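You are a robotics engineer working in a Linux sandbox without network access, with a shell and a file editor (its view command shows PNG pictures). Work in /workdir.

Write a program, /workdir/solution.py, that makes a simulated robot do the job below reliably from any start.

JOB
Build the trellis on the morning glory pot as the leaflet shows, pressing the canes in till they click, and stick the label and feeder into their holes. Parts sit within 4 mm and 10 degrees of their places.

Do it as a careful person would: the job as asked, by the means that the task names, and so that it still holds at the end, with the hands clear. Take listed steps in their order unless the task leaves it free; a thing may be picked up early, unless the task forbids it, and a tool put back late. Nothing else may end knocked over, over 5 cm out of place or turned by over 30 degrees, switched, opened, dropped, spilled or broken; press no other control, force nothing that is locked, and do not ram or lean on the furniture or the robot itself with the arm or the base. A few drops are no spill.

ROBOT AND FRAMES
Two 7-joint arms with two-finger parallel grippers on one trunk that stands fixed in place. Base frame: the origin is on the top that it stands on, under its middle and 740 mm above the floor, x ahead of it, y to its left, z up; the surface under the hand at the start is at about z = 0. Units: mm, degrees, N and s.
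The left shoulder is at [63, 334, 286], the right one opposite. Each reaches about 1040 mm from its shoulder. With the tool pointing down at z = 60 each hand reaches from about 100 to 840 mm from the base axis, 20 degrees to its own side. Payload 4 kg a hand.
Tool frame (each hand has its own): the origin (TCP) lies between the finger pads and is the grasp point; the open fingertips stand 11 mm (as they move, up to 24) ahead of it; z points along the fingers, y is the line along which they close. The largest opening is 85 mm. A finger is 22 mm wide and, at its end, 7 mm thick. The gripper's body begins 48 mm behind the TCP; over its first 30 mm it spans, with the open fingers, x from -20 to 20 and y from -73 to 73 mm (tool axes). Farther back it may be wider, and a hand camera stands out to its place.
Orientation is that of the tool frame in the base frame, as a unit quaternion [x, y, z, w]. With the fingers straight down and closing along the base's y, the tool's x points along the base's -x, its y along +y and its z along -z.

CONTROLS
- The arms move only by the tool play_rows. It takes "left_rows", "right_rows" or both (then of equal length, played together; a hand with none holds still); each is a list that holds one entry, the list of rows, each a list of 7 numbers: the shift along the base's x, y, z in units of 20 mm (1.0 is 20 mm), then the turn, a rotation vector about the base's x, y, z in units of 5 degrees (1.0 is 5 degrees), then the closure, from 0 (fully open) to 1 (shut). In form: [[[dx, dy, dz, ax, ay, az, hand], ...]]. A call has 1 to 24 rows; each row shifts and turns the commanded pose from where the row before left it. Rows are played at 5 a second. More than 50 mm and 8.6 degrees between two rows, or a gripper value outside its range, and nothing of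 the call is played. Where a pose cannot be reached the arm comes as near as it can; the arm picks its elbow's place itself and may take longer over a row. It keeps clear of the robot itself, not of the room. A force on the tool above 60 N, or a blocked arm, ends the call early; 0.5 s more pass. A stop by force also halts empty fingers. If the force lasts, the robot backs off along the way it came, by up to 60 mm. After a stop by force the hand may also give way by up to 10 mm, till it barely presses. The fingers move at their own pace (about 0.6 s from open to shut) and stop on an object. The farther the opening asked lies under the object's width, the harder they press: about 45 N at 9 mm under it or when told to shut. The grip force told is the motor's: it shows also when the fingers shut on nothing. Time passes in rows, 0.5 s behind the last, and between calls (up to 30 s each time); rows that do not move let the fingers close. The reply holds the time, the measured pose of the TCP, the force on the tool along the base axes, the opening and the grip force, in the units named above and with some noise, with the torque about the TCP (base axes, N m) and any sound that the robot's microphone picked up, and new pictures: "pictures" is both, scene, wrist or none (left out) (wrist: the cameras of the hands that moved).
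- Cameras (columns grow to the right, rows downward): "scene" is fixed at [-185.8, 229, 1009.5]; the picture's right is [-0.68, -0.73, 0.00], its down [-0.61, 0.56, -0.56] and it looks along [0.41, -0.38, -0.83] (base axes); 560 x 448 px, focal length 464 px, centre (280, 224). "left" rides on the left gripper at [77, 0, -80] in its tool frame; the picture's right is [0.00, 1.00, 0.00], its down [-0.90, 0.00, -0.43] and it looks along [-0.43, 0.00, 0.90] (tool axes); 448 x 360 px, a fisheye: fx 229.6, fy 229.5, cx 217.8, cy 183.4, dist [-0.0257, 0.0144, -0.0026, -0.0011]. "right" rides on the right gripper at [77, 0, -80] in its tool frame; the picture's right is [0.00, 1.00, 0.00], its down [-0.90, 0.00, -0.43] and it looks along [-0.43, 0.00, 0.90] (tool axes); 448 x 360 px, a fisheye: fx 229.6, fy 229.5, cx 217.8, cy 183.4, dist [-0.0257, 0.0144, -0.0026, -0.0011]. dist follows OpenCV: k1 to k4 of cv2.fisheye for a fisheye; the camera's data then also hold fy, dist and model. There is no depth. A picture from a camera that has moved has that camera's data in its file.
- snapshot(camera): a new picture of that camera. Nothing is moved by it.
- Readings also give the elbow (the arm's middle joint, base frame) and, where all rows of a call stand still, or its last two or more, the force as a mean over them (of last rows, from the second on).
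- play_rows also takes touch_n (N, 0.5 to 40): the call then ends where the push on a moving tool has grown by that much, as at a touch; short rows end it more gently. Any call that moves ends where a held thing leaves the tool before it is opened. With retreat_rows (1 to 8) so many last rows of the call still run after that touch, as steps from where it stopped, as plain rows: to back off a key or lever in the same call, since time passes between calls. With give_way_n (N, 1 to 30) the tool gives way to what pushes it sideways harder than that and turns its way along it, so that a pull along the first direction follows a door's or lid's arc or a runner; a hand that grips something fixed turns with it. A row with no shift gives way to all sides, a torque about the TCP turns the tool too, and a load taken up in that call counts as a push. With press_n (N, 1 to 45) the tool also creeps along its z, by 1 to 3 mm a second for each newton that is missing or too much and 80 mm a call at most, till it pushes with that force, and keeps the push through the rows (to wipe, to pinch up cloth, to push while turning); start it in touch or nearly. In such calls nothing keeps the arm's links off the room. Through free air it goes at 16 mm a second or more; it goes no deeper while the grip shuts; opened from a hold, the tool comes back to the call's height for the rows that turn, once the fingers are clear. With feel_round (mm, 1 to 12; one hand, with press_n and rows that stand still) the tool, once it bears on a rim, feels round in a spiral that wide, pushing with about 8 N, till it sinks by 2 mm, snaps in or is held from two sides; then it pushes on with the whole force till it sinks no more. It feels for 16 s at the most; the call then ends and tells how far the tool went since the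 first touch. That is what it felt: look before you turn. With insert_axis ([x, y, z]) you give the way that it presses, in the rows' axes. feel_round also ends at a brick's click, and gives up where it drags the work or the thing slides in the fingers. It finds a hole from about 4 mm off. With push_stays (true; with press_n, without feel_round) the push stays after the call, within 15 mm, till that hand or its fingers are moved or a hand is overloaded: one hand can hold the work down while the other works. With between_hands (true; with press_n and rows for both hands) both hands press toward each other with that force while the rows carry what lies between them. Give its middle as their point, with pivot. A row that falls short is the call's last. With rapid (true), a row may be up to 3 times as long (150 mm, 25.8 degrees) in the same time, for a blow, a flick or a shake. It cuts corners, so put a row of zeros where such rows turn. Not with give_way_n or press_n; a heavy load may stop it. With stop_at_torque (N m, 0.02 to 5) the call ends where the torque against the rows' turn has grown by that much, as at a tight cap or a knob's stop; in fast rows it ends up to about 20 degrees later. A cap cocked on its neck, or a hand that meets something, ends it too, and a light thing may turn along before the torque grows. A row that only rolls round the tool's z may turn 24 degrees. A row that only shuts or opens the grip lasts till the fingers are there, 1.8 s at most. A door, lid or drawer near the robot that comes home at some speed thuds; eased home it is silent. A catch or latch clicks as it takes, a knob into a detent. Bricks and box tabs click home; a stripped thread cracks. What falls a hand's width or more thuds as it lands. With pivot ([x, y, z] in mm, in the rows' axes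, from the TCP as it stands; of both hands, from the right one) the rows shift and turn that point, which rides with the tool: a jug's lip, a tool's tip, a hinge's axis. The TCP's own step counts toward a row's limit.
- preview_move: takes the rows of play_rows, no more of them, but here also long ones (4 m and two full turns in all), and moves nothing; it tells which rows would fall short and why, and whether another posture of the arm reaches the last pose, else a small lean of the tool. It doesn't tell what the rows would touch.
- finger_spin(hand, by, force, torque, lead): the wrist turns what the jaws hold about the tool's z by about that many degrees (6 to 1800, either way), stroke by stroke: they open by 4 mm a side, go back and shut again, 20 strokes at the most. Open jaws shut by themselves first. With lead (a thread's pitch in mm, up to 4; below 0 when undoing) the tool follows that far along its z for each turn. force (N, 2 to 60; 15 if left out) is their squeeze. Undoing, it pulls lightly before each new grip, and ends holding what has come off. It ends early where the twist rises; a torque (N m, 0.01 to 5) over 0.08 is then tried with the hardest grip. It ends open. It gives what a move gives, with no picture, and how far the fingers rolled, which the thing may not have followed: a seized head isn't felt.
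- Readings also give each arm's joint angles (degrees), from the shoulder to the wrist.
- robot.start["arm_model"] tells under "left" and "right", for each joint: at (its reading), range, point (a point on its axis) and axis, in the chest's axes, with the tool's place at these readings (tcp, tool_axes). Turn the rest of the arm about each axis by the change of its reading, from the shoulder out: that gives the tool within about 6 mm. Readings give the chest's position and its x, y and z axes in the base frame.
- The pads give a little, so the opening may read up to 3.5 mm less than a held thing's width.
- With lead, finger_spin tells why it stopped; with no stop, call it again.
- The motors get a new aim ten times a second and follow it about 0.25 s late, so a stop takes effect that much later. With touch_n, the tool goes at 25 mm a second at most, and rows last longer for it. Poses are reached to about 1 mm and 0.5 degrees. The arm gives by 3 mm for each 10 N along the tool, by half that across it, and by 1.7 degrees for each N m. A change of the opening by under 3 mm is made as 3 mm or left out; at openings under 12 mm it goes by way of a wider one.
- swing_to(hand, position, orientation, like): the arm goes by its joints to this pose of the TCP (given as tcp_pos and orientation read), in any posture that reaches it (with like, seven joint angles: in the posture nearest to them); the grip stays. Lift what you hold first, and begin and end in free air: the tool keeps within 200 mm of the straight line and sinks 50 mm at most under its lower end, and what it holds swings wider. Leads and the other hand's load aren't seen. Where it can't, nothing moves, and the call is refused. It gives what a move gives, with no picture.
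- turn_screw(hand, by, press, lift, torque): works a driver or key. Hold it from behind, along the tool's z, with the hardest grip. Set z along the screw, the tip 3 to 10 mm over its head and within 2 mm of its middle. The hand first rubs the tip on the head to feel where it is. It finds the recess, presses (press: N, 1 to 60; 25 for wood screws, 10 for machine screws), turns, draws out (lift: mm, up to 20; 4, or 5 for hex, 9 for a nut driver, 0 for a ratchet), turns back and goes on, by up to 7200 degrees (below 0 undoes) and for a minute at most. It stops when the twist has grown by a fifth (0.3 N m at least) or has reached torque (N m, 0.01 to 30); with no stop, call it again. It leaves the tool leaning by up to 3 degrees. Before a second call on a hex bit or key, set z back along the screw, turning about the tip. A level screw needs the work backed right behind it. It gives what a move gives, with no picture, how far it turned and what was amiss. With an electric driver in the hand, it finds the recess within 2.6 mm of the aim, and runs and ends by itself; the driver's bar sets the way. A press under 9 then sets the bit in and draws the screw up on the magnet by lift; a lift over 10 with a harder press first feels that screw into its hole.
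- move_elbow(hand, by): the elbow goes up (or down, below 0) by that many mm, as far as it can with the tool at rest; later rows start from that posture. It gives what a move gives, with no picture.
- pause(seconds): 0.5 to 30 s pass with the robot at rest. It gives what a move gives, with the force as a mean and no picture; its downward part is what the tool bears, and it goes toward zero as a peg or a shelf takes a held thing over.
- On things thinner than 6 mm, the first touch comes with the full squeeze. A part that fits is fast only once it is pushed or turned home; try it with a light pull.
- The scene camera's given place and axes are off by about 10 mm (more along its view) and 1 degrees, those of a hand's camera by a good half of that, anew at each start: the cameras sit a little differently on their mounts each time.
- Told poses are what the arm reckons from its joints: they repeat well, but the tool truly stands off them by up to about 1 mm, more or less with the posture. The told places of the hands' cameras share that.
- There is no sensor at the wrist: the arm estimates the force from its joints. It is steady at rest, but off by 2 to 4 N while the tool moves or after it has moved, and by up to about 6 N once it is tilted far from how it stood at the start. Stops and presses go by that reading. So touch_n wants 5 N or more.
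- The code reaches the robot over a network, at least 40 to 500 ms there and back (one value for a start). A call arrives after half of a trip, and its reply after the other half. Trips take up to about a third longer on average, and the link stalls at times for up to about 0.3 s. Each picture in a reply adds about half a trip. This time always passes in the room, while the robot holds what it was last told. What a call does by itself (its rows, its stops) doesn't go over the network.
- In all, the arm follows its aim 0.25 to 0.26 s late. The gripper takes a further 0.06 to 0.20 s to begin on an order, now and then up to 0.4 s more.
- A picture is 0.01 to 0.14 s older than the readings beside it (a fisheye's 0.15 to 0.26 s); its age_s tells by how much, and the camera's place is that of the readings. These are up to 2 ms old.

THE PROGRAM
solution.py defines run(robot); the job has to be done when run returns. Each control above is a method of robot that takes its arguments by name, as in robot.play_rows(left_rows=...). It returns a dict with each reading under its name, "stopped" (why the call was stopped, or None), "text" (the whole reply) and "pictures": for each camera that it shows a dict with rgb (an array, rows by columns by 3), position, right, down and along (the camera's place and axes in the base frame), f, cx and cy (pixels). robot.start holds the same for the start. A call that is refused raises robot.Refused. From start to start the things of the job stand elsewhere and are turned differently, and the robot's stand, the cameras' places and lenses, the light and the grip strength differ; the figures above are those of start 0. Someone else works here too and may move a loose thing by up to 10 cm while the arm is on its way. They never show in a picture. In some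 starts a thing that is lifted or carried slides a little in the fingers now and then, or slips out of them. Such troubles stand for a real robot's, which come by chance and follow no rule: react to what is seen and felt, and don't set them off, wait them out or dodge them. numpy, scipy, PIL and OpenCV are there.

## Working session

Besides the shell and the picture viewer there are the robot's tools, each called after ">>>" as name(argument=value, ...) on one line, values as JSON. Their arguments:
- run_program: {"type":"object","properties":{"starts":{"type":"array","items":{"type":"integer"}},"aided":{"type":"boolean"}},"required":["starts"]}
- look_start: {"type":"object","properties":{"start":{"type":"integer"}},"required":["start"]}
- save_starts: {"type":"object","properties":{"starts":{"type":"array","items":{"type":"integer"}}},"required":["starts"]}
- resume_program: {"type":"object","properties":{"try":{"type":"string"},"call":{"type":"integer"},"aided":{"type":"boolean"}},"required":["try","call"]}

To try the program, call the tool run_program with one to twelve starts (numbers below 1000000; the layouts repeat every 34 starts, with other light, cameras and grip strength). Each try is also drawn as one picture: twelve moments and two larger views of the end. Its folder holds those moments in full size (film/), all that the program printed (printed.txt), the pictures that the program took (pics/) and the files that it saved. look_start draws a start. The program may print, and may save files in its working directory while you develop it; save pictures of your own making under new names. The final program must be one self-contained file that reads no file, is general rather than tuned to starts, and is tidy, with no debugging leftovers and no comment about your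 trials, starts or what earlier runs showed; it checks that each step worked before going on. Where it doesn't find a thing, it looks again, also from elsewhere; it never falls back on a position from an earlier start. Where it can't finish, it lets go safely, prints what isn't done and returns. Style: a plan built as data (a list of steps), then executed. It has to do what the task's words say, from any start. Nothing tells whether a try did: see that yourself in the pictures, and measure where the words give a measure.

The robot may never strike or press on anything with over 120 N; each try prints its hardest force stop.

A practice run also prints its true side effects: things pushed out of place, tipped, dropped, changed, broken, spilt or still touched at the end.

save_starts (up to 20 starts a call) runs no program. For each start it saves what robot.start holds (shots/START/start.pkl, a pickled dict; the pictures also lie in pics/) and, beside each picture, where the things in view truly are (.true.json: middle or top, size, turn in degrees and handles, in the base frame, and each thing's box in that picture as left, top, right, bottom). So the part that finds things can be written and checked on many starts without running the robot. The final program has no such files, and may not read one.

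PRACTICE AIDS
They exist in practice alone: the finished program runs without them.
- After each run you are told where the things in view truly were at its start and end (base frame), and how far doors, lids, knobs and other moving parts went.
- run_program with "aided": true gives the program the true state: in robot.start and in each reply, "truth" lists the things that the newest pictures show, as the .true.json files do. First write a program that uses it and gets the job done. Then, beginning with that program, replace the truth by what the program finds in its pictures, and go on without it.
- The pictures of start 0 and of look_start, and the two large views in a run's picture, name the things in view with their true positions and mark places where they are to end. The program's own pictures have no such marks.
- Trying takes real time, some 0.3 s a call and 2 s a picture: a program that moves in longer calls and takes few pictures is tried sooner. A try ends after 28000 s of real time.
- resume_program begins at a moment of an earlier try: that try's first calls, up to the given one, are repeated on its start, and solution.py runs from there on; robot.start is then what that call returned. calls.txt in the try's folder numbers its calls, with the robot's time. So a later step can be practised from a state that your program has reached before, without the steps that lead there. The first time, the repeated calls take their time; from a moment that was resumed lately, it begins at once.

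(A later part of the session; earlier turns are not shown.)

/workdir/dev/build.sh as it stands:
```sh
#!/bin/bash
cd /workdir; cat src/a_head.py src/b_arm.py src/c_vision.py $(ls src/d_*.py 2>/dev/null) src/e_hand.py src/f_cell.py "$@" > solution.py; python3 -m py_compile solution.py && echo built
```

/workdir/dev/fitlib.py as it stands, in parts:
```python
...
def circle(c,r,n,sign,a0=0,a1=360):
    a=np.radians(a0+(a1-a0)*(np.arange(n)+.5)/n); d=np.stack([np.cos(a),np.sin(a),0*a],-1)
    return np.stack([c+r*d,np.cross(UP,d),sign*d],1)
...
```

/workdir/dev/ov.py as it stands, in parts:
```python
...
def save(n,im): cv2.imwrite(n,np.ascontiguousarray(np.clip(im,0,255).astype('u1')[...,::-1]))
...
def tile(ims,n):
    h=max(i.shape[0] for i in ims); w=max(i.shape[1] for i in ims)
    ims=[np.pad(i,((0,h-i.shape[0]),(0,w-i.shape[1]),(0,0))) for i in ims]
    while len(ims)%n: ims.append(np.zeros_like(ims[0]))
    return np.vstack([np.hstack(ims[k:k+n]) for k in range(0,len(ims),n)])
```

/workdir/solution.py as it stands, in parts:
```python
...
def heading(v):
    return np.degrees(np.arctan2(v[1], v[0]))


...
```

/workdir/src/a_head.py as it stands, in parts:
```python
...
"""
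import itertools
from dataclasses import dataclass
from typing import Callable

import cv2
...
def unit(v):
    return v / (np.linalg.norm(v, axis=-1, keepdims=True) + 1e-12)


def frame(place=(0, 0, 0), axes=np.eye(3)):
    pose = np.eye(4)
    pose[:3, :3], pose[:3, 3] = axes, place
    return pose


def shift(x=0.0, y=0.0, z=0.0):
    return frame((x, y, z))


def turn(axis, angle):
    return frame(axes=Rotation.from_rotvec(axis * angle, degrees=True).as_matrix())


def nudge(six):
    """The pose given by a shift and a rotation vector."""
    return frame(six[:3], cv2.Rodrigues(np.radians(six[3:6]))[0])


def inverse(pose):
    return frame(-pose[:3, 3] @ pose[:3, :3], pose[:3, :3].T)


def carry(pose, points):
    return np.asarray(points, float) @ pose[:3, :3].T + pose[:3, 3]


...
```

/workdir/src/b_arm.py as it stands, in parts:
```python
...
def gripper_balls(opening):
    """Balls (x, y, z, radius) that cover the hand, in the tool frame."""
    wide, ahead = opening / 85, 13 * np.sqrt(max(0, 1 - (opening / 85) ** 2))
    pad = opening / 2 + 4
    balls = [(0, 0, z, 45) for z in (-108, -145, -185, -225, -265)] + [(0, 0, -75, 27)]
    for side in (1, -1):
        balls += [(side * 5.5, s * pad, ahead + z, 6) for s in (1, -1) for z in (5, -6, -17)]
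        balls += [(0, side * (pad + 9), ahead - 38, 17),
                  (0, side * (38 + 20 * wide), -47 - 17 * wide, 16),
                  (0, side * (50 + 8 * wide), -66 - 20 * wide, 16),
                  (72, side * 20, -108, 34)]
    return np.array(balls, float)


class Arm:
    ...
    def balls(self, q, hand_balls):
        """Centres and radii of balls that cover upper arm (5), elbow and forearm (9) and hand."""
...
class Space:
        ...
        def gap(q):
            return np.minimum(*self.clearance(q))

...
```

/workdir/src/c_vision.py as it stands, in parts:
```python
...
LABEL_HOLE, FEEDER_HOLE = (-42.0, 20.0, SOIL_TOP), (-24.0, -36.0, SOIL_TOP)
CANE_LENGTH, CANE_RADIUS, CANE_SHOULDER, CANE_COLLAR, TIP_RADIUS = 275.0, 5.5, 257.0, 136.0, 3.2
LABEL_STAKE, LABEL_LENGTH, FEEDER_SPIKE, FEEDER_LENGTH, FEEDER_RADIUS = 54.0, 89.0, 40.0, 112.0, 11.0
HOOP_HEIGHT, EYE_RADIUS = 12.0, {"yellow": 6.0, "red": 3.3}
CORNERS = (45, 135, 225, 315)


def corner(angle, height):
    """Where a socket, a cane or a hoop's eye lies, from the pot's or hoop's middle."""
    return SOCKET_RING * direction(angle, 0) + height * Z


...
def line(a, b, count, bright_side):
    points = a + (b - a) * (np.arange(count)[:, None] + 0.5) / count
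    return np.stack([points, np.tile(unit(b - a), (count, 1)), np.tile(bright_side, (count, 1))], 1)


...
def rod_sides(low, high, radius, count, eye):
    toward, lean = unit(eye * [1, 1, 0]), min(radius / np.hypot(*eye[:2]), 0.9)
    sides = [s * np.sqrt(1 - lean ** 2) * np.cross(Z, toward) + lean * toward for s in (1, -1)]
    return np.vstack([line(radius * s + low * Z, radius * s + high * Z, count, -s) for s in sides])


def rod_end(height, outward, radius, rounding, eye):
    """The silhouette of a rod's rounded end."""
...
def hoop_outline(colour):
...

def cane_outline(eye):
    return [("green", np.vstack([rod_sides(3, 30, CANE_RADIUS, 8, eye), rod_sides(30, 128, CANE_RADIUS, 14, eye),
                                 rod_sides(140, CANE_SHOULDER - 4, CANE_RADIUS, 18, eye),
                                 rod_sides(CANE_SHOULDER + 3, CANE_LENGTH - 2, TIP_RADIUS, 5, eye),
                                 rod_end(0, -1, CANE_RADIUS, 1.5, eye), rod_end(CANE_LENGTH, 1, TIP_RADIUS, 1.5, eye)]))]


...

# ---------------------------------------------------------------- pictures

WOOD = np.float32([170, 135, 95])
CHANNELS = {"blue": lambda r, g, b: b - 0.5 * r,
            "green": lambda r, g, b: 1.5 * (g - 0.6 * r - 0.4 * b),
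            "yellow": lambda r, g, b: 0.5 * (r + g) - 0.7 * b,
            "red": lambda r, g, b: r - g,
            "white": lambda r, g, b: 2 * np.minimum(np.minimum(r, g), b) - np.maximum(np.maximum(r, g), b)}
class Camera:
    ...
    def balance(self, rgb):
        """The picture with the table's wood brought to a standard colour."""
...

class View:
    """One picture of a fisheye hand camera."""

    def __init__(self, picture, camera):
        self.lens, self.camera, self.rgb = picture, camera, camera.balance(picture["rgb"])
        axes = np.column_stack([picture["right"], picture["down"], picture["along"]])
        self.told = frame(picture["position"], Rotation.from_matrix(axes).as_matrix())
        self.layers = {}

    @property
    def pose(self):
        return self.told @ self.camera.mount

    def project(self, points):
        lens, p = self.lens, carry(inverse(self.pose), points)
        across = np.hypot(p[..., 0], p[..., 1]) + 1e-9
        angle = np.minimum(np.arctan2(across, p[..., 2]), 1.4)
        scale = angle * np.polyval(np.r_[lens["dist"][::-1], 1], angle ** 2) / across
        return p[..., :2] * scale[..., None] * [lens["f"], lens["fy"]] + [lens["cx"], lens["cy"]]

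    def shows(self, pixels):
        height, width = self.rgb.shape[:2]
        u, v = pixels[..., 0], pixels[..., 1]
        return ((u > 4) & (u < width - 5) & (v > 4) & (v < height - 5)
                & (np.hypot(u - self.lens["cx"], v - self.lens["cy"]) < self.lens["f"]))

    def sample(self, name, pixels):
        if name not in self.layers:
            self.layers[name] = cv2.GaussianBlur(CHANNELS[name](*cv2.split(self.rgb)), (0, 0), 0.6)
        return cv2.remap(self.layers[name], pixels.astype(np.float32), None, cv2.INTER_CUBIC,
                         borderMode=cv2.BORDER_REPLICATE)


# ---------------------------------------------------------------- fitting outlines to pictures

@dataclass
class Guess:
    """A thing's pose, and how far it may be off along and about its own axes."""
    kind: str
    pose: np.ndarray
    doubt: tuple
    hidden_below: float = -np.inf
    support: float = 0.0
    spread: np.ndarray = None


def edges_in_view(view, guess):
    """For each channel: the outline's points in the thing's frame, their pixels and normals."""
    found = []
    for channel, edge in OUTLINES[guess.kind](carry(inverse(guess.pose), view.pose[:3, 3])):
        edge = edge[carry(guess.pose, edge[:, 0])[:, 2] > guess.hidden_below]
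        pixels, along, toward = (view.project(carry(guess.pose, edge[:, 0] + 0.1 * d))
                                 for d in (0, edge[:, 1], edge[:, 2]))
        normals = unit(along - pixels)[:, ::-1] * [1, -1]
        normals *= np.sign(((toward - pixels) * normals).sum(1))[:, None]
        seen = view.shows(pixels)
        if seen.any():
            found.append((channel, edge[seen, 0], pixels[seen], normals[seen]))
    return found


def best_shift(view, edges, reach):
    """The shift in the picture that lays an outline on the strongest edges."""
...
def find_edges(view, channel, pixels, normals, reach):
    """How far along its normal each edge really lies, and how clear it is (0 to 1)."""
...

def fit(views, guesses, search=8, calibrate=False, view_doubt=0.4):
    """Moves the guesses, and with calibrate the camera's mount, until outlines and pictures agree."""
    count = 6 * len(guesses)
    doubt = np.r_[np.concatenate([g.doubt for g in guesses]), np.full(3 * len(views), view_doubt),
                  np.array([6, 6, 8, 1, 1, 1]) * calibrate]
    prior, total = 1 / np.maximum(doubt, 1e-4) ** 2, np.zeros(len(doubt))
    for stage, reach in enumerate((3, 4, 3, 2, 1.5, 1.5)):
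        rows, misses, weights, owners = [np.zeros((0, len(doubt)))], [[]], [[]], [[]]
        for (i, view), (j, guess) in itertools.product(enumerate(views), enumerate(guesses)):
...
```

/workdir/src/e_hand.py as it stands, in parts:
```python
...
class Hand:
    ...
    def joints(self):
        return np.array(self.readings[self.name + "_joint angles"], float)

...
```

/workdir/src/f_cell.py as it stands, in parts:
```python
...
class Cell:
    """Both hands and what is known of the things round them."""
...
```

View /workdir/v/a.png

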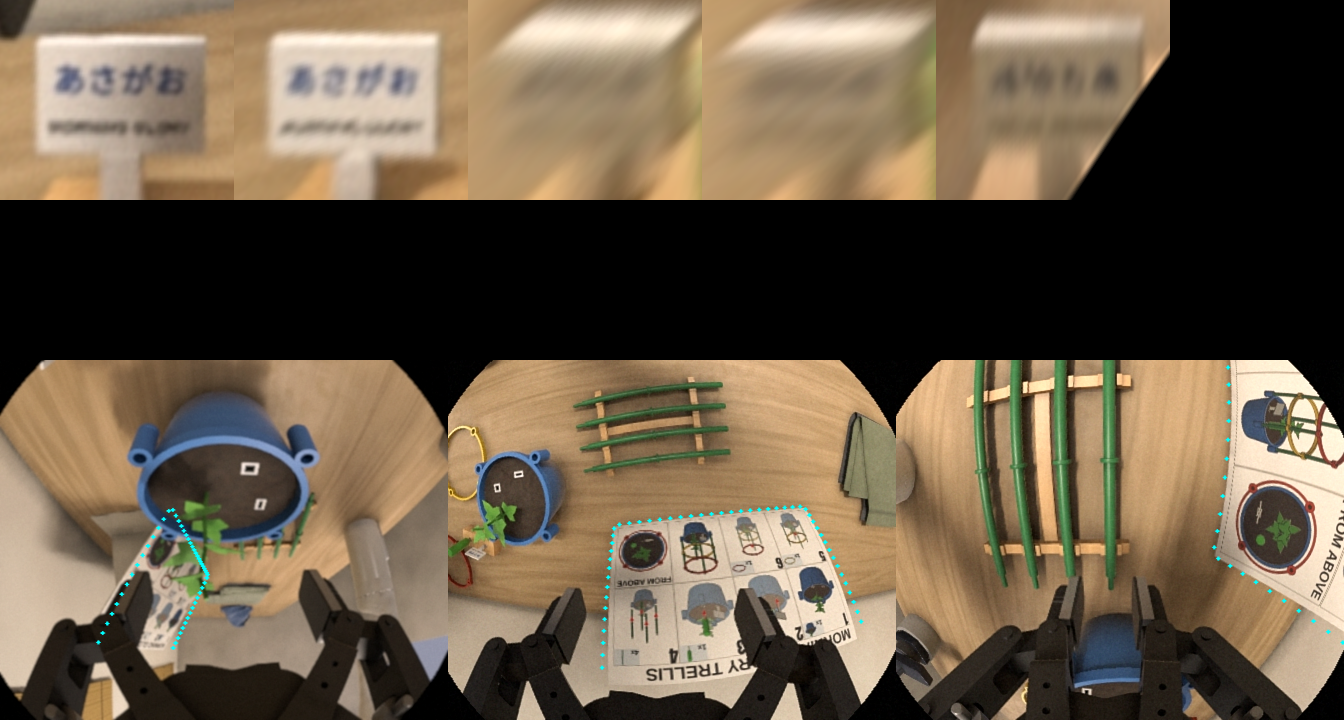

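```bash
cd /workdir; python3 - <<'EOF'
import re
p='src/c_vision.py'; s=open(p).read()
s=s.replace('275.0, 5.5, 257.0, 136.0, 3.2','275.0, 5.0, 257.0, 136.0, 2.8')
s=s.replace('CORNERS = (45, 135, 225, 315)\n','CORNERS = (45, 135, 225, 315)\nSOCKET_FLOOR = 85.0\nCANE_TOP = SOCKET_FLOOR + CANE_LENGTH\n')
a=s.index('def cane_outline'); b=s.index('# ---------------------------------------------------------------- pictures')
s=s[:a]+'''def cane_top(eye):
    return np.vstack([rod_sides(CANE_SHOULDER - 50, CANE_SHOULDER - 3, CANE_RADIUS, 7, eye),
                      rod_sides(CANE_SHOULDER + 3, CANE_LENGTH - 2, TIP_RADIUS, 6, eye),
                      rod_end(CANE_LENGTH, 1, TIP_RADIUS, 1.5, eye)])


def cane_outline(eye):
    return [("green", np.vstack([rod_end(0, -1, CANE_RADIUS, 1.5, eye), rod_sides(3, 30, CANE_RADIUS, 8, eye),
                                 rod_sides(30, CANE_COLLAR - 10, CANE_RADIUS, 12, eye),
                                 rod_sides(CANE_COLLAR - 3, CANE_COLLAR - 1, 8, 2, eye),
                                 rod_sides(CANE_COLLAR + 6, CANE_SHOULDER - 50, CANE_RADIUS, 8, eye), cane_top(eye)]))]


def tips_outline(eye):
    """The upper ends of the four standing canes, in the pot's frame."""
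    feet = [corner(a, SOCKET_FLOOR) for a in CORNERS]
    return [("green", np.vstack([cane_top(eye - foot) + [foot, 0 * Z, 0 * Z] for foot in feet]))]


def feeder_outline(eye):
    body = [rod_sides(FEEDER_SPIKE + 6, FEEDER_LENGTH - 6, FEEDER_RADIUS, 14, eye),
            rod_end(FEEDER_LENGTH, 1, FEEDER_RADIUS, 5, eye), rod_end(FEEDER_SPIKE, -1, FEEDER_RADIUS, 5, eye)]
    return [("green", np.vstack(body)), ("white", np.vstack([rod_sides(2, 28, 4, 8, eye), rod_end(0, -1, 4, 1, eye)]))]


def box_silhouette(centre, half, eye):
    edges = []
    for k, s, t in itertools.product(range(3), (1, -1), (1, -1)):
        along, u, v = np.roll(np.eye(3), k, 0) * [[1], [s], [t]]
        middle = centre + (u + v) * half
        if ((eye - middle) @ u > 0) != ((eye - middle) @ v > 0):
            reach = 0.9 * along * half
            edges.append(line(middle - reach, middle + reach, int(along @ half / 2) + 1, -unit(u + v)))
    return np.vstack(edges)


def label_outline(eye):
    plate = box_silhouette((LABEL_STAKE + LABEL_LENGTH) / 2 * Z, (1.5, 25, (LABEL_LENGTH - LABEL_STAKE) / 2), eye)
    edges = np.vstack([plate, box_silhouette(LABEL_STAKE / 2 * Z, (1.5, 6, LABEL_STAKE / 2), eye)])
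    joint = (np.abs(edges[:, 0, 1]) < 7) & (np.abs(edges[:, 0, 2] - LABEL_STAKE) < 1)
    return [("white", edges[~joint])]


def leaflet_outline(_eye):
    foot, rise = -96 * X, 80 * X + 160 * Z
    sides = [line(foot + s * 210 * Y, foot + s * 210 * Y + rise, 12, -s * Y) for s in (1, -1)]
    return [("white", np.vstack([line(foot - 210 * Y, foot + 210 * Y, 36, unit(rise))] + sides))]


OUTLINES = {"pot": pot_outline, "yellow": hoop_outline("yellow"), "red": hoop_outline("red"), "tips": tips_outline,
            "cane": cane_outline, "feeder": feeder_outline, "label": label_outline, "leaflet": leaflet_outline}


'''+s[b:]
a=s.index('class View:'); b=s.index('    def sample(self')
s=s[:a]+'''class View:
    """One picture of a fisheye hand camera. Balls (centres, radii) hide what lies behind them."""

    def __init__(self, picture, camera, balls):
        self.lens, self.camera, self.rgb = picture, camera, camera.balance(picture["rgb"])
        axes = np.column_stack([picture["right"], picture["down"], picture["along"]])
        self.told = frame(picture["position"], Rotation.from_matrix(axes).as_matrix())
        self.layers, self.depth = {}, np.zeros(self.rgb.shape[:2], np.float32)
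        cv2.circle(self.depth, (int(picture["cx"]), int(picture["cy"])), int(picture["f"]), 1e4, -1)
        self.depth[:5], self.depth[-5:], self.depth[:, :5], self.depth[:, -5:] = 0, 0, 0, 0
        self.depth = self.behind(*balls).depth

    @property
    def pose(self):
        return self.told @ self.camera.mount

    def behind(self, centres, radii):
        """The same view with more of it hidden."""
        local = carry(inverse(self.pose), centres)
        far, cover = np.linalg.norm(local, axis=1), np.full_like(self.depth, 1e4)
        for i, pixel in sorted(enumerate(self.project(centres)), key=lambda item: radii[item[0]] - far[item[0]]):
            if local[i, 2] > max(0.2 * far[i], radii[i]):
                size = self.lens["f"] * np.arcsin(radii[i] / far[i])
                cv2.circle(cover, pixel.astype(int).tolist(), int(size) + 1, far[i] - radii[i], -1)
        view = copy.copy(self)
        view.depth = np.minimum(self.depth, cover)
        return view

    def project(self, points):
        lens, p = self.lens, carry(inverse(self.pose), points)
        across = np.hypot(p[..., 0], p[..., 1]) + 1e-9
        angle = np.minimum(np.arctan2(across, p[..., 2]), 1.4)
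        scale = angle * np.polyval(np.r_[lens["dist"][::-1], 1], angle ** 2) / across
        return p[..., :2] * scale[..., None] * [lens["f"], lens["fy"]] + [lens["cx"], lens["cy"]]

    def shows(self, points, pixels):
        u, v = np.moveaxis(np.clip(pixels, 0, np.array(self.depth.shape[::-1]) - 1).astype(int), -1, 0)
        return np.linalg.norm(points - self.pose[:3, 3], axis=-1) < self.depth[v, u]

'''+s[b:]
s=s.replace('''    support: float = 0.0
    spread: np.ndarray = None
''','''    support: float = 0.0
    votes: int = 0
''')
s=s.replace('''    """A thing's pose, and how far it may be off along and about its own axes."""''','''    """A thing's pose, and how far it may be off along and about its own axes.

    A fit counts the edge samples that agree (votes), and their share in the worst view (support).
    """''')
s=s.replace('seen = view.shows(pixels)','seen = view.shows(carry(guess.pose, edge[:, 0]), pixels)')
a=s.index('def fit(')
s=s[:a]+'''def fit(views, guesses, search=8, calibrate=False):
    """Moves the guesses, and with calibrate the camera's mount, until outlines and pictures agree.

    Further unknowns: how much thinner each thing looks (pixels) and where each camera really was.
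    """
    doubt = np.r_[np.concatenate([(*g.doubt, 0.4) for g in guesses]), np.full(3 * len(views), 0.4),
                  np.array([6, 6, 8, 1, 1, 1]) * calibrate]
    prior, total = 1 / np.maximum(doubt, 1e-4) ** 2, np.zeros(len(doubt))
    for stage, reach in enumerate((3, 4, 3, 2, 1.5, 1.5)):
        parts = [(np.zeros((0, len(doubt))), [], [], np.zeros((0, 2)))]
        for (i, view), (j, guess) in itertools.product(enumerate(views), enumerate(guesses)):
            own = 7 * len(guesses) + 3 * i + np.arange(3)
            pose = frame(total[own]) @ guess.pose
            edges = edges_in_view(view, replace(guess, pose=pose))
            start = best_shift(view, edges, search) if stage == 0 else np.zeros(2)
            for channel, points, pixels, normals in edges:
                offset, weight = find_edges(view, channel, pixels + start, normals, reach)
                world = carry(pose, points)
                slope = np.stack([((view.project(world + 0.05 * d) - pixels) * normals).sum(1) * 20
                                  for d in (X, Y, Z)], 1)
                row = np.zeros((len(points), len(doubt)))
                row[:, own], row[:, 7 * j + 6] = slope, 1
                for place, where, sign in ((slice(7 * j, 7 * j + 6), pose, 1), (slice(-6, None), view.pose, -1)):
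                    local = slope @ where[:3, :3]
                    row[:, place] = sign * np.hstack([local, np.radians(np.cross(carry(inverse(where), world), local))])
                parts.append((row, offset + normals @ start - total[7 * j + 6], weight, np.tile((i, j), (len(row), 1))))
        rows, misses, weights, owners = map(np.concatenate, zip(*parts))
        step = np.zeros(len(doubt))
        for scale in (20, 8, 4, 2, 1, 1) if stage == 0 else (1.5, 1, 0.6, 0.5):
            weighted = rows.T * 2 * weights / (1 + ((misses - rows @ step) / scale) ** 2)
            step = np.linalg.solve(weighted @ rows + np.diag(prior), weighted @ misses - prior * total)
        total += step
        for j, guess in enumerate(guesses):
            guess.pose = guess.pose @ nudge(step[7 * j:7 * j + 6])
        if calibrate:
            views[0].camera.mount = views[0].camera.mount @ nudge(step[-6:])
    agree = (weights > 0.3) & (np.abs(misses - rows @ step) < 1.1)
    for j, guess in enumerate(guesses):
        by_view = [agree[(owners == (i, j)).all(1)] for i in range(len(views))]
        guess.support = min(seen.sum() / max(len(seen), 15) for seen in by_view)
        guess.votes = sum(seen.sum() for seen in by_view)
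    return guesses


'''
open(p,'w').write(s)

p='src/a_head.py'; s=open(p).read()
s=s.replace('import itertools\nfrom dataclasses import dataclass\nfrom typing import Callable\n','import copy\nimport itertools\nfrom dataclasses import dataclass, replace\n')
open(p,'w').write(s)

p='src/b_arm.py'; s=open(p).read()
s=s.replace('''(0, 0, z, 45) for z in (-108, -145, -185, -225, -265)] + [(0, 0, -75, 27)]''','''(0, 0, z, 45) for z in (-145, -185, -225, -265)]
    balls += [(0, 0, -110, 41), (0, 0, -75, 27), (85, 0, -98, 26), (55, 0, -115, 20)]''')
s=s.replace('''-66 - 20 * wide, 16),
                  (72, side * 20, -108, 34)]''','''-66 - 20 * wide, 16)]''')
open(p,'w').write(s)
EOF
cat > src/d_find.py <<'EOF'
# ---------------------------------------------------------------- finding things on the table

MAP_STEP, MAP_REACH = 3.0, 600.0
BLOCK_FLOOR, REST_HEIGHT = 6.0, 16.5
LENGTH = {"cane": CANE_LENGTH, "feeder": FEEDER_LENGTH, "label": LABEL_LENGTH}


def lying(kind, height):
    """A long part on its side: its x points up."""
    return shift(z=height) @ turn(Y, -90) @ shift(z=-LENGTH[kind] / 2)


# For each kind: the ways it can rest, as supplied or fallen, and the turns to try them at.
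RESTING = {"pot": ([np.eye(4)], range(0, 360, 3)),
           "leaflet": ([np.eye(4)], np.arange(-45, 45, 1.0)),
           "yellow": ([np.eye(4)], range(0, 90, 2)),
           "red": ([np.eye(4)], range(0, 90, 2)),
           "cane": ([lying("cane", REST_HEIGHT), lying("cane", 7)], range(0, 360, 2)),
           "feeder": ([shift(z=BLOCK_FLOOR), lying("feeder", FEEDER_RADIUS)], range(0, 360, 8)),
           "label": ([shift(z=BLOCK_FLOOR), lying("label", 1.5)], range(0, 360, 6))}


def middle(kind, pose):
    return carry(pose, LENGTH.get(kind, 0) / 2 * Z)


def at_rest(kind, pose, height_doubt=0.3):
    """A guess for a thing that rests somewhere near that pose."""
    up = np.abs(pose[2, :3]) > 0.7
    in_block = kind in LENGTH and up[2] and pose[2, 3] < 30
    return Guess(kind, pose, (*np.where(up, height_doubt, 15), *np.where(up, 8, height_doubt / 2)),
                 37 if in_block else -np.inf)


def sweep(view, kind, resting, count):
    """The places and turns at which the resting thing's outline meets the most edges."""
    offsets = np.arange(-MAP_REACH, MAP_REACH, MAP_STEP)
    ground = np.stack(np.meshgrid(view.pose[0, 3] + offsets, view.pose[1, 3] + offsets, [0.0], indexing="ij"), -1)[:, :, 0]
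    maps, pairs, margin = {}, [], 90

    def map_of(channel, level):
        if (channel, level) not in maps:
            points = ground + level * MAP_STEP * Z
            pixels = view.project(points)
            values, seen = view.sample(channel, pixels), view.shows(points, pixels)
            plain = CHANNELS[channel](*WOOD)
            maps[channel, level] = np.pad(np.where(seen, values - plain, 0), margin).astype(np.int16)
        return maps[channel, level]

    standing = kind in LENGTH and resting[2, 2] > 0.7
    eye = carry(inverse(resting), (-300 * standing, 0, 400))
    for channel, edge in OUTLINES[kind](eye):
        edge = edge[carry(resting, edge[:, 0])[:, 2] > at_rest(kind, resting).hidden_below]
        pairs += [(channel, carry(resting, [point + 2.5 * toward, point - 2.5 * toward]))
                  for point, _, toward in edge[::1 + len(edge) // 60]]
    best, best_yaw = np.full(ground.shape[:2], -1, np.int16), np.zeros(ground.shape[:2])
    for yaw in RESTING[kind][1]:
        score, spin = np.zeros_like(best), turn(Z, yaw)
        for channel, pair in pairs:
            bright, dark = (map_of(channel, k)[margin + i:, margin + j:][:len(best), :len(best)]
                            for i, j, k in np.round(carry(spin, pair) / MAP_STEP).astype(int))
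            score += cv2.min(cv2.max(cv2.subtract(bright, dark), -20), 20)
        best_yaw[score > best], best = yaw, np.maximum(best, score)
    poses = []
    for _ in range(count):
        i, j = np.unravel_index(np.argmax(best), best.shape)
        poses.append(frame(ground[i, j]) @ turn(Z, best_yaw[i, j]) @ resting)
        cv2.circle(best, (int(j), int(i)), 9, -1, -1)
    return poses


def look_alikes(kind, pose):
    """Poses that are easily taken for this one."""
    if kind == "pot":
        return [pose @ turn(Z, a) for a in (0, 90, 180, 270)]
    if kind == "cane":
        return [pose, pose @ shift(z=CANE_LENGTH) @ turn(X, 180)]
    return [pose]


def refine(views, kind, pose, search=8, height_doubt=0.3):
    """The best fit of a thing that rests near that pose."""
    guesses = [fit(views, [at_rest(kind, alike, height_doubt)], search)[0] for alike in look_alikes(kind, pose)]
    return max(guesses, key=lambda guess: guess.votes)


def find(views, kind, count=1, fallen=False):
    """The poses of up to count things of a kind, the clearest first."""
    guesses = [refine([view], kind, pose, 2) for view in views for resting in RESTING[kind][0][:1 + fallen]
               for pose in sweep(view, kind, resting, 2 * count + 1)]
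    found = []
    for guess in sorted(guesses, key=lambda guess: -guess.votes):
        if guess.support > 0.62 and guess.votes >= LEAST_VOTES[kind]:
            gaps = [carry(inverse(pose), middle(kind, guess.pose)) for pose in found]
            if all(np.hypot(*gap[:2]) > 25 for gap in gaps):
                found.append(guess.pose)
    return found[:count]


LEAST_VOTES = {"pot": 110, "leaflet": 26, "yellow": 80, "red": 80, "cane": 62, "feeder": 28, "label": 28}


def table_edges(views):
    """The table's far and right edge, as far as bare wood is seen to reach."""
    xs, ys = np.arange(100, 1100, 5.0), np.arange(-1500, 700, 5.0)
    ground = np.stack(np.meshgrid(xs, ys, [0.0], indexing="ij"), -1)[:, :, 0]
    wood, seen = np.zeros(ground.shape[:2]), np.zeros(ground.shape[:2])
    for view in views:
        pixels = view.project(ground)
        rgb = cv2.remap(cv2.blur(view.rgb, (3, 3)), pixels.astype(np.float32), None, cv2.INTER_LINEAR) / WOOD + 1e-3
        shown = view.shows(ground, pixels) & (np.linalg.norm(ground - view.pose[:3, 3], axis=2) < 2.2 * view.pose[2, 3])
        seen += shown
        wood += shown & (np.abs(np.log(rgb[..., 2] / rgb[..., 0])) < 0.13) & (rgb[..., 0] > 0.6)
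    _, labels, stats, _ = cv2.connectedComponentsWithStats(
        cv2.morphologyEx((wood > 0.5 * seen).astype(np.uint8), cv2.MORPH_OPEN, np.ones((7, 7))))
    table = labels == 1 + np.argmax(stats[1:, cv2.CC_STAT_AREA])
    return xs[table.sum(1) > 30].max(), ys[table.sum(0) > 30].min()


EOF
cat > dev/t_find.py <<'EOF'
exec(open('/workdir/dev/ov.py').read())
class Fake:
    Refused=RuntimeError
    def __init__(s,st): s.start=st
def start_views(st):
    cell=Cell(Fake(st)); V=[]
    for h in cell.hands:
        b=[x.arm.balls(x.joints[None],gripper_balls(x.width)) for x in cell.hands]
        V.append(View(st['pictures'][h.name],h.camera,(np.vstack([x[0][0] for x in b]),np.concatenate([x[1] for x in b]))))
    return V
if __name__=='__main__':
  ims=[]
  for s in range(34):
    st=pickle.load(open(f'shots/{s}/start.pkl','rb')); T=json.load(open(f'shots/{s}/truth.json')); V=start_views(st)
    pot=[a for a in T if 'pot' in a['name']][0]['centre']; e=table_edges(V)
    print(s,e[0]-pot[0],e[1]-pot[1],end=' | ')
    if s in(0,13): ims+=[v.rgb*np.where(v.depth<5000,0.4,1)[...,None]+np.where(v.depth<5000,60,0)[...,None]*X for v in V]
  save('v/a.png',tile(ims,4))
EOF
dev/build.sh && python3 dev/t_find.py
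```

```text
built
0 335.0 425.0 | 1 105.0 -565.0 | 2 205.0 -560.0 | 3 325.0 -75.0 | 4 335.0 -555.0 | 5 95.0 -535.0 | 6 330.0 -560.0 | 7 205.0 400.0 | 8 120.0 -560.0 | 9 340.0 185.0 | 10 315.0 -535.0 | 11 255.0 -550.0 | 12 95.0 -560.0 | 13 330.0 190.0 | 14 60.0 -145.0 | 15 335.0 -555.0 | 16 60.0 -560.0 | 17 185.0 -565.0 | 18 335.0 -570.0 | 19 80.0 -540.0 | 20 135.0 -540.0 | 21 80.0 -550.0 | 22 335.0 -560.0 | 23 90.0 -135.0 | 24 45.0 -550.0 | 25 310.0 -575.0 | 26 135.0 -545.0 | 27 125.0 -555.0 | 28 265.0 -545.0 | 29 340.0 -555.0 | 30 85.0 -130.0 | 31 165.0 -115.0 | 32 160.0 -565.0 | 33 340.0 -40.0 | 
```

View /workdir/v/a.png

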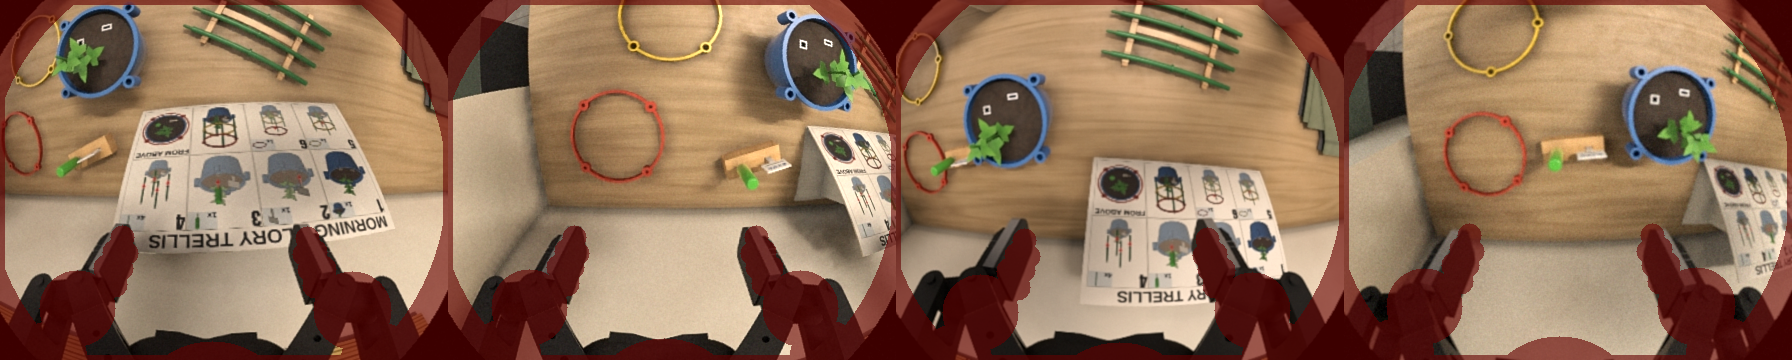

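```bash
cd /workdir; cat > /tmp/t.py <<'EOF'
__name__='x'; exec(open('/workdir/dev/t_find.py').read())
ims=[]
for s in (0,1,5,13,14,16,18,24,25):
    st=pickle.load(open(f'shots/{s}/start.pkl','rb')); V=start_views(st)
    for v in V:
        rgb=cv2.blur(v.rgb,(3,3))/WOOD+1e-3; c=np.log(rgb[...,2]/rgb[...,0])
        im=cv2.applyColorMap(np.clip(128+c*320,0,255).astype('u1'),cv2.COLORMAP_JET)[...,::-1]
        ims.append(cv2.resize(im[:300],None,fx=.6,fy=.6))
save('v/a.png',tile(ims,6))
EOF
python3 /tmp/t.py
```

```text
(no output)
```

View /workdir/v/a.png

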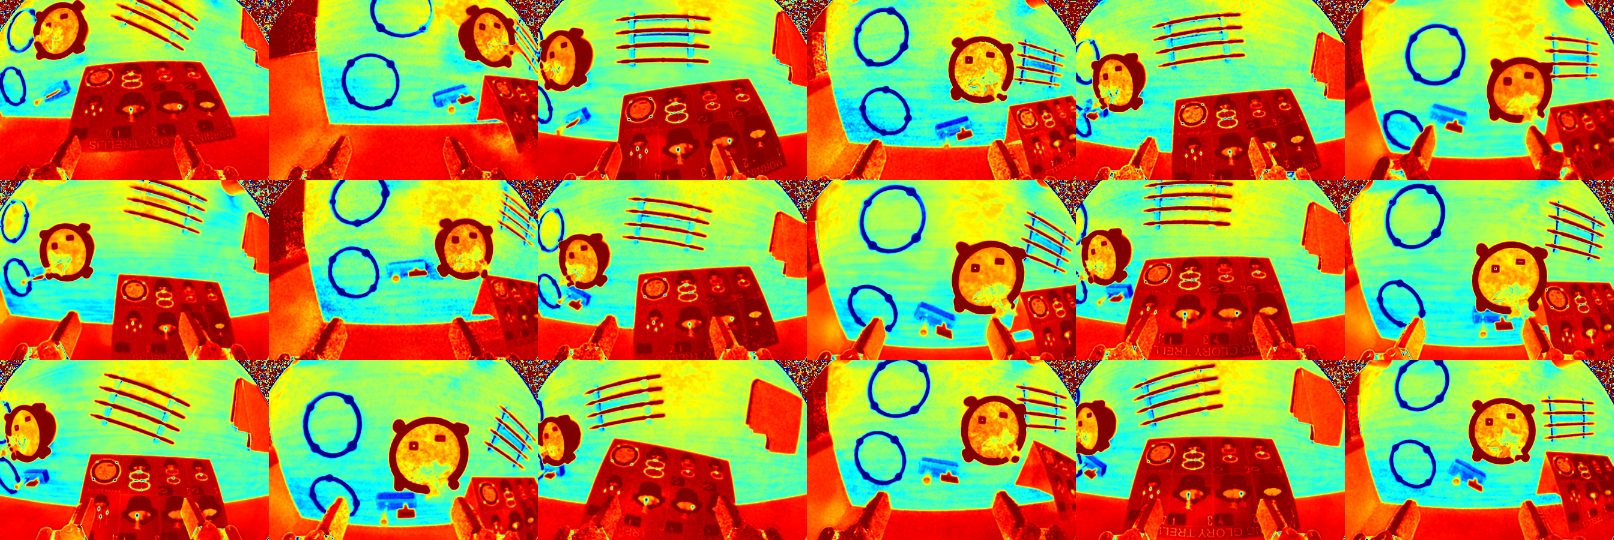

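```bash
cd /workdir; python3 - <<'EOF'
p='src/d_find.py'; s=open(p).read()
a=s.index('    wood, seen = np.zeros')
s=s[:a]+'''    wood = np.zeros(ground.shape[:2], bool)
    for view in views:
        pixels = view.project(ground)
        rgb = cv2.remap(cv2.blur(view.rgb, (3, 3)), pixels.astype(np.float32), None, cv2.INTER_LINEAR) / WOOD
        near = np.linalg.norm(ground - view.pose[:3, 3], axis=2) < 2 * view.pose[2, 3]
        wood |= near & view.shows(ground, pixels) & (rgb[..., 2] < 1.06 * rgb[..., 0]) & (rgb[..., 0] > 0.4)
    _, labels, stats, _ = cv2.connectedComponentsWithStats(cv2.morphologyEx(np.uint8(wood), cv2.MORPH_OPEN, np.ones((5, 5))))
    table = labels == 1 + np.argmax(stats[1:, cv2.CC_STAT_AREA])
    return xs[table.sum(1) > 20].max(), ys[table.sum(0) > 20].min()


'''
open(p,'w').write(s)
EOF
cat >> dev/t_find.py <<'EOF'
EOF
cat > dev/t_find2.py <<'EOF'
import sys
_n=__name__; __name__='x'; exec(open('/workdir/dev/t_find.py').read())
import solution as S
NAMES={'pot':'morning glory pot','leaflet':'trellis leaflet','yellow':'yellow hoop','red':'red hoop','cane':'green cane','label':'plant label','feeder':'plant feeder'}
def big(kind,pose):
    if kind=='pot': b=np.array([(0,0,60,85),(22,0,165,50)],float)
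    else: b=np.array([(-96+0.5*z+25,y,z-5,36) for y in range(-180,181,45) for z in range(25,265,45)],float)
    return carry(pose,b[:,:3]),b[:,3]
for s in map(int,sys.argv[1:]):
    st=pickle.load(open(f'shots/{s}/start.pkl','rb')); T=json.load(open(f'shots/{s}/truth.json')); V=start_views(st); t0=time.time()
    pot=[a for a in T if 'pot' in a['name']][0]['centre']; e=table_edges(V); out=f'{s:2} edges {e[0]-pot[0]:.0f} {e[1]-pot[1]:.0f}'
    for kind,nm in NAMES.items():
        F=find(V,kind,4 if kind=='cane' else 1); tr=[a for a in T if a['name']==nm]; out+=f' |{kind[:3]}'
        for p in F:
            m=middle(kind,p); a=min(tr,key=lambda a:np.hypot(*(m[:2]-a['centre'][:2]))); d=np.hypot(*(m[:2]-a['centre'][:2]))
            yaw=heading(p[:3,2])+90 if kind=='cane' else heading(p[:3,0])-(0 if kind in('yellow','red') else 90)
            per={'yellow':90,'red':90,'label':180,'feeder':1e-9}.get(kind,360); ty=a['yaw'] if kind!='cane' else (a['yaw']+90)%180-90
            g=max((refine([v],kind,p,2) for v in V),key=lambda g:g.votes)
            out+=f" {d:.0f}/{(yaw-ty+per/2)%per-per/2:.0f}({g.votes},{g.support:.1f})"
        if not F: out+=' NONE'
        if kind in('pot','leaflet') and F: V=[v.behind(*big(kind,F[0])) for v in V]
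    print(out,f'{time.time()-t0:.0f}s',flush=True)
EOF
dev/build.sh; export OMP_NUM_THREADS=1 OPENBLAS_NUM_THREADS=1; (python3 dev/t_find2.py $(seq 0 16) > /tmp/o1 2>&1 & python3 dev/t_find2.py $(seq 17 33) > /tmp/o2 2>&1; wait); cat /tmp/o1 /tmp/o2
```

```text
built
 0 edges 340 -550 |pot 4/0(218,1.0) |lea 2/1(52,0.9) |yel 270/-3(115,0.7) |red 3/-0(156,0.9) |can 4/0(98,1.0) 4/1(97,1.0) |lab 4/-1(53,1.0) |fee 5/-0(42,1.0) 6s
 1 edges 345 -565 |pot 11/-1(195,1.0) |lea 14/-0(52,0.9) |yel NONE |red 9/0(115,0.7) |can 12/-0(100,1.0) 10/-0(100,1.0) 13/-0(96,1.0) 14/-0(91,1.0) |lab 3/-0(53,1.0) |fee 2/0(39,0.9) 6s
 2 edges 340 -555 |pot 8/-0(238,1.0) |lea 8/-0(54,0.9) |yel 5/-0(168,1.0) |red 6/0(115,0.7) |can 12/0(100,1.0) 12/0(71,1.0) |lab 8/0(53,1.0) |fee 8/0(42,1.0) 6s
 3 edges 330 -555 |pot 7/0(231,1.0) |lea 9/1(55,0.9) |yel 8/-0(125,1.0) |red NONE |can 8/-179(97,1.0) 10/1(97,1.0) 10/1(96,1.0) 10/1(94,0.9) |lab 7/1(53,1.0) |fee 8/-0(42,1.0) 6s
 4 edges 335 -545 |pot 3/-0(229,1.0) |lea 4/-0(56,0.9) |yel 4/-0(114,1.0) |red NONE |can 1/-1(98,1.0) 2/-0(98,1.0) 1/-1(96,1.0) 3/-0(87,1.0) |lab 5/-0(52,1.0) |fee 6/0(42,1.0) 6s
 5 edges 340 -535 |pot 6/-0(225,0.9) |lea 8/0(51,0.8) |yel NONE |red NONE |can 9/0(99,1.0) 9/0(89,0.9) 9/0(97,1.0) 10/0(93,0.9) |lab 14/1(53,1.0) |fee NONE 6s
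 6 edges 335 -560 |pot 5/-1(210,0.9) |lea 11/1(54,0.9) |yel 9/-1(168,1.0) |red 9/-0(132,0.9) |can 8/-1(62,1.0) |lab 4/0(53,1.0) |fee 5/0(42,1.0) 6s
 7 edges 340 -555 |pot 3/-0(235,1.0) |lea 4/-1(55,0.9) |yel 4/-1(163,1.0) |red 3/-1(160,1.0) |can 8/-0(99,1.0) 10/-0(65,1.0) |lab 2/0(53,1.0) |fee 2/0(42,1.0) 6s
 8 edges 330 -555 |pot 6/1(219,0.9) |lea 6/-0(46,0.8) |yel 6/1(168,1.0) |red 4/1(90,0.7) |can 5/-0(98,1.0) 5/-0(91,0.9) |lab 2/0(53,1.0) |fee 3/0(42,1.0) 6s
 9 edges 335 -535 |pot 9/-0(236,1.0) |lea 8/-1(55,0.9) |yel NONE |red NONE |can 8/-0(98,1.0) 9/-0(79,1.0) |lab 7/1(53,1.0) |fee 7/-0(41,1.0) 6s
10 edges 320 -535 |pot NONE |lea 19/0(44,0.9) |yel NONE |red NONE |can 3/-0(89,0.9) 4/-0(86,0.9) 13/0(66,1.0) |lab 9/1(50,0.9) |fee 9/0(42,1.0) 6s
11 edges 335 -550 |pot 4/-0(220,0.9) |lea 3/1(51,0.9) |yel 2/-0(151,1.0) |red 2/-0(96,0.7) |can 5/0(100,1.0) 5/0(100,1.0) 4/0(100,1.0) 5/0(99,1.0) |lab 5/-1(52,1.0) |fee 4/0(42,1.0) 6s
12 edges 335 -560 |pot 9/-1(228,1.0) |lea 3/-1(54,0.9) |yel 9/0(164,1.0) |red 5/-0(107,0.7) |can 9/-0(100,1.0) 9/-1(100,1.0) 10/-0(100,1.0) |lab 11/0(53,1.0) |fee 12/-0(42,1.0) 6s
13 edges 340 -555 |pot 7/0(233,1.0) |lea 7/0(55,0.9) |yel 6/0(117,1.0) |red 2/1(118,0.7) |can 9/1(100,1.0) 9/1(99,1.0) 9/1(100,1.0) |lab 1/0(52,1.0) |fee 6/-0(41,1.0) 6s
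14 edges 345 -565 |pot 2/-0(218,0.9) |lea 5/-0(53,0.9) |yel 5/0(167,1.0) |red 7/-1(96,0.7) |can 4/0(99,1.0) 4/0(96,1.0) 6/0(94,0.9) 6/0(92,0.9) |lab 4/1(53,1.0) |fee 4/-0(42,1.0) 6s
15 edges 340 -560 |pot 2/0(213,0.9) |lea 3/1(57,0.9) |yel 4/-1(168,1.0) |red NONE |can 2/-0(100,1.0) 2/-0(99,1.0) 2/-0(98,1.0) |lab 6/1(53,1.0) |fee 2/0(42,1.0) 6s
16 edges 335 -560 |pot 8/-0(235,1.0) |lea 7/0(51,0.8) |yel 5/0(168,1.0) |red 6/0(112,0.7) |can 7/-0(100,1.0) 8/-0(100,1.0) 7/-0(98,1.0) |lab 9/-1(52,1.0) |fee 10/0(42,1.0) 6s
17 edges 330 -570 |pot 12/-1(200,0.8) |lea 18/0(55,0.9) |yel 17/-0(86,1.0) |red 16/-1(150,0.9) |can 20/-0(94,0.9) |lab 24/-1(47,0.9) |fee 28/-0(42,1.0) 6s
18 edges 335 -570 |pot 6/-0(227,0.9) |lea 201/-1(54,0.9) |yel 10/0(130,0.8) |red NONE |can 7/-180(100,1.0) 10/-180(99,1.0) 6/0(99,1.0) 20/1(87,0.9) |lab 22/0(53,1.0) |fee 26/0(42,1.0) 6s
19 edges 330 -545 |pot 1/-0(214,0.9) |lea 10/0(48,0.8) |yel 3/0(166,1.0) |red NONE |can 4/-0(100,1.0) 3/0(99,1.0) 3/-0(99,1.0) 4/0(92,1.0) |lab 1/0(53,1.0) |fee 2/0(42,1.0) 6s
20 edges 340 -545 |pot 4/-0(228,0.9) |lea 3/1(51,0.8) |yel 5/-1(168,1.0) |red NONE |can 7/1(100,1.0) 5/-0(100,1.0) 5/-0(100,1.0) 4/-0(91,1.0) |lab 5/-1(53,1.0) |fee 5/0(42,1.0) 6s
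21 edges 345 -555 |pot 4/-0(212,0.9) |lea 4/0(48,0.8) |yel 4/-1(168,1.0) |red 2/-0(118,0.7) |can 2/-0(97,1.0) 14/-1(98,1.0) 3/-0(94,0.9) 4/-1(92,0.9) |lab 4/-2(53,1.0) |fee 4/-0(41,1.0) 6s
22 edges 335 -560 |pot 5/0(202,1.0) |lea 9/-0(43,0.8) |yel 6/-0(80,1.0) |red 6/0(167,1.0) |can NONE |lab 3/-1(50,0.9) |fee 8/0(42,1.0) 5s
23 edges 335 -560 |pot 13/0(238,1.0) |lea 2/-0(54,0.9) |yel 2/-0(163,1.0) |red 12/1(130,0.8) |can 1/0(100,1.0) 2/0(98,1.0) 1/0(98,1.0) 2/0(99,1.0) |lab 11/0(53,1.0) |fee 10/-0(42,1.0) 6s
24 edges 340 -550 |pot 12/0(215,0.9) |lea 4/0(58,1.0) |yel 10/0(152,1.0) |red 8/0(149,0.9) |can 4/1(100,1.0) 4/0(100,1.0) 5/0(99,1.0) 5/-1(96,1.0) |lab 8/1(53,1.0) |fee 6/0(42,1.0) 6s
25 edges 345 -575 |pot 8/-0(236,1.0) |lea 3/-1(54,0.9) |yel 12/0(132,1.0) |red NONE |can 3/-1(100,1.0) 4/-1(100,1.0) 5/-0(100,1.0) 3/-1(98,1.0) |lab 3/0(53,1.0) |fee 13/-0(42,1.0) 6s
26 edges 330 -545 |pot 1/-0(232,1.0) |lea 5/-0(51,0.8) |yel 3/-0(168,1.0) |red NONE |can 5/-0(100,1.0) 5/-0(100,1.0) 3/-1(100,1.0) 3/-1(100,1.0) |lab 5/0(53,1.0) |fee 4/0(42,1.0) 6s
27 edges 345 -555 |pot 3/0(226,0.9) |lea 5/1(51,0.8) |yel 5/1(120,1.0) |red 6/0(97,0.7) |can 8/0(100,1.0) 3/1(100,1.0) 2/1(100,1.0) 2/1(89,1.0) |lab 5/1(53,1.0) |fee 6/0(42,1.0) 6s
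28 edges 325 -540 |pot 10/0(207,0.9) |lea 11/1(54,0.9) |yel 10/-0(137,0.8) |red NONE |can 10/0(100,1.0) 10/0(100,1.0) 10/0(99,1.0) 10/0(100,1.0) |lab 14/-1(52,1.0) |fee 13/0(42,1.0) 6s
29 edges 335 -555 |pot 4/0(232,1.0) |lea 6/-1(53,0.9) |yel 3/-0(168,1.0) |red 2/1(95,0.6) |can 6/1(100,1.0) 7/1(100,1.0) 7/1(100,1.0) 7/1(100,1.0) |lab 10/-1(53,1.0) |fee 1/-0(42,1.0) 6s
30 edges 330 -550 |pot 3/-0(223,0.9) |lea 6/-0(54,0.9) |yel 1/-0(167,1.0) |red 4/0(110,0.7) |can 5/-1(100,1.0) 5/-1(100,1.0) 3/-1(93,0.9) 4/-1(93,0.9) |lab 6/1(53,1.0) |fee 4/0(42,1.0) 6s
31 edges 345 -555 |pot 8/0(226,0.9) |lea 9/0(54,0.9) |yel 2/-0(121,1.0) |red 5/-0(121,0.8) |can 8/0(100,1.0) 6/0(93,0.9) 7/0(93,0.9) 7/0(92,0.9) |lab 10/-0(53,1.0) |fee 7/-0(42,1.0) 6s
32 edges 350 -570 |pot 7/-0(230,1.0) |lea 1/-0(56,0.9) |yel 9/-0(168,1.0) |red NONE |can 1/0(100,1.0) 1/0(100,1.0) 7/-180(100,1.0) 1/0(86,1.0) |lab 11/-0(51,1.0) |fee 13/-0(41,1.0) 6s
33 edges 345 -555 |pot 7/-0(234,1.0) |lea 6/0(54,0.9) |yel 4/-1(167,1.0) |red NONE |can 2/0(74,1.0) |lab 12/0(53,1.0) |fee 18/0(40,1.0) 6s
```

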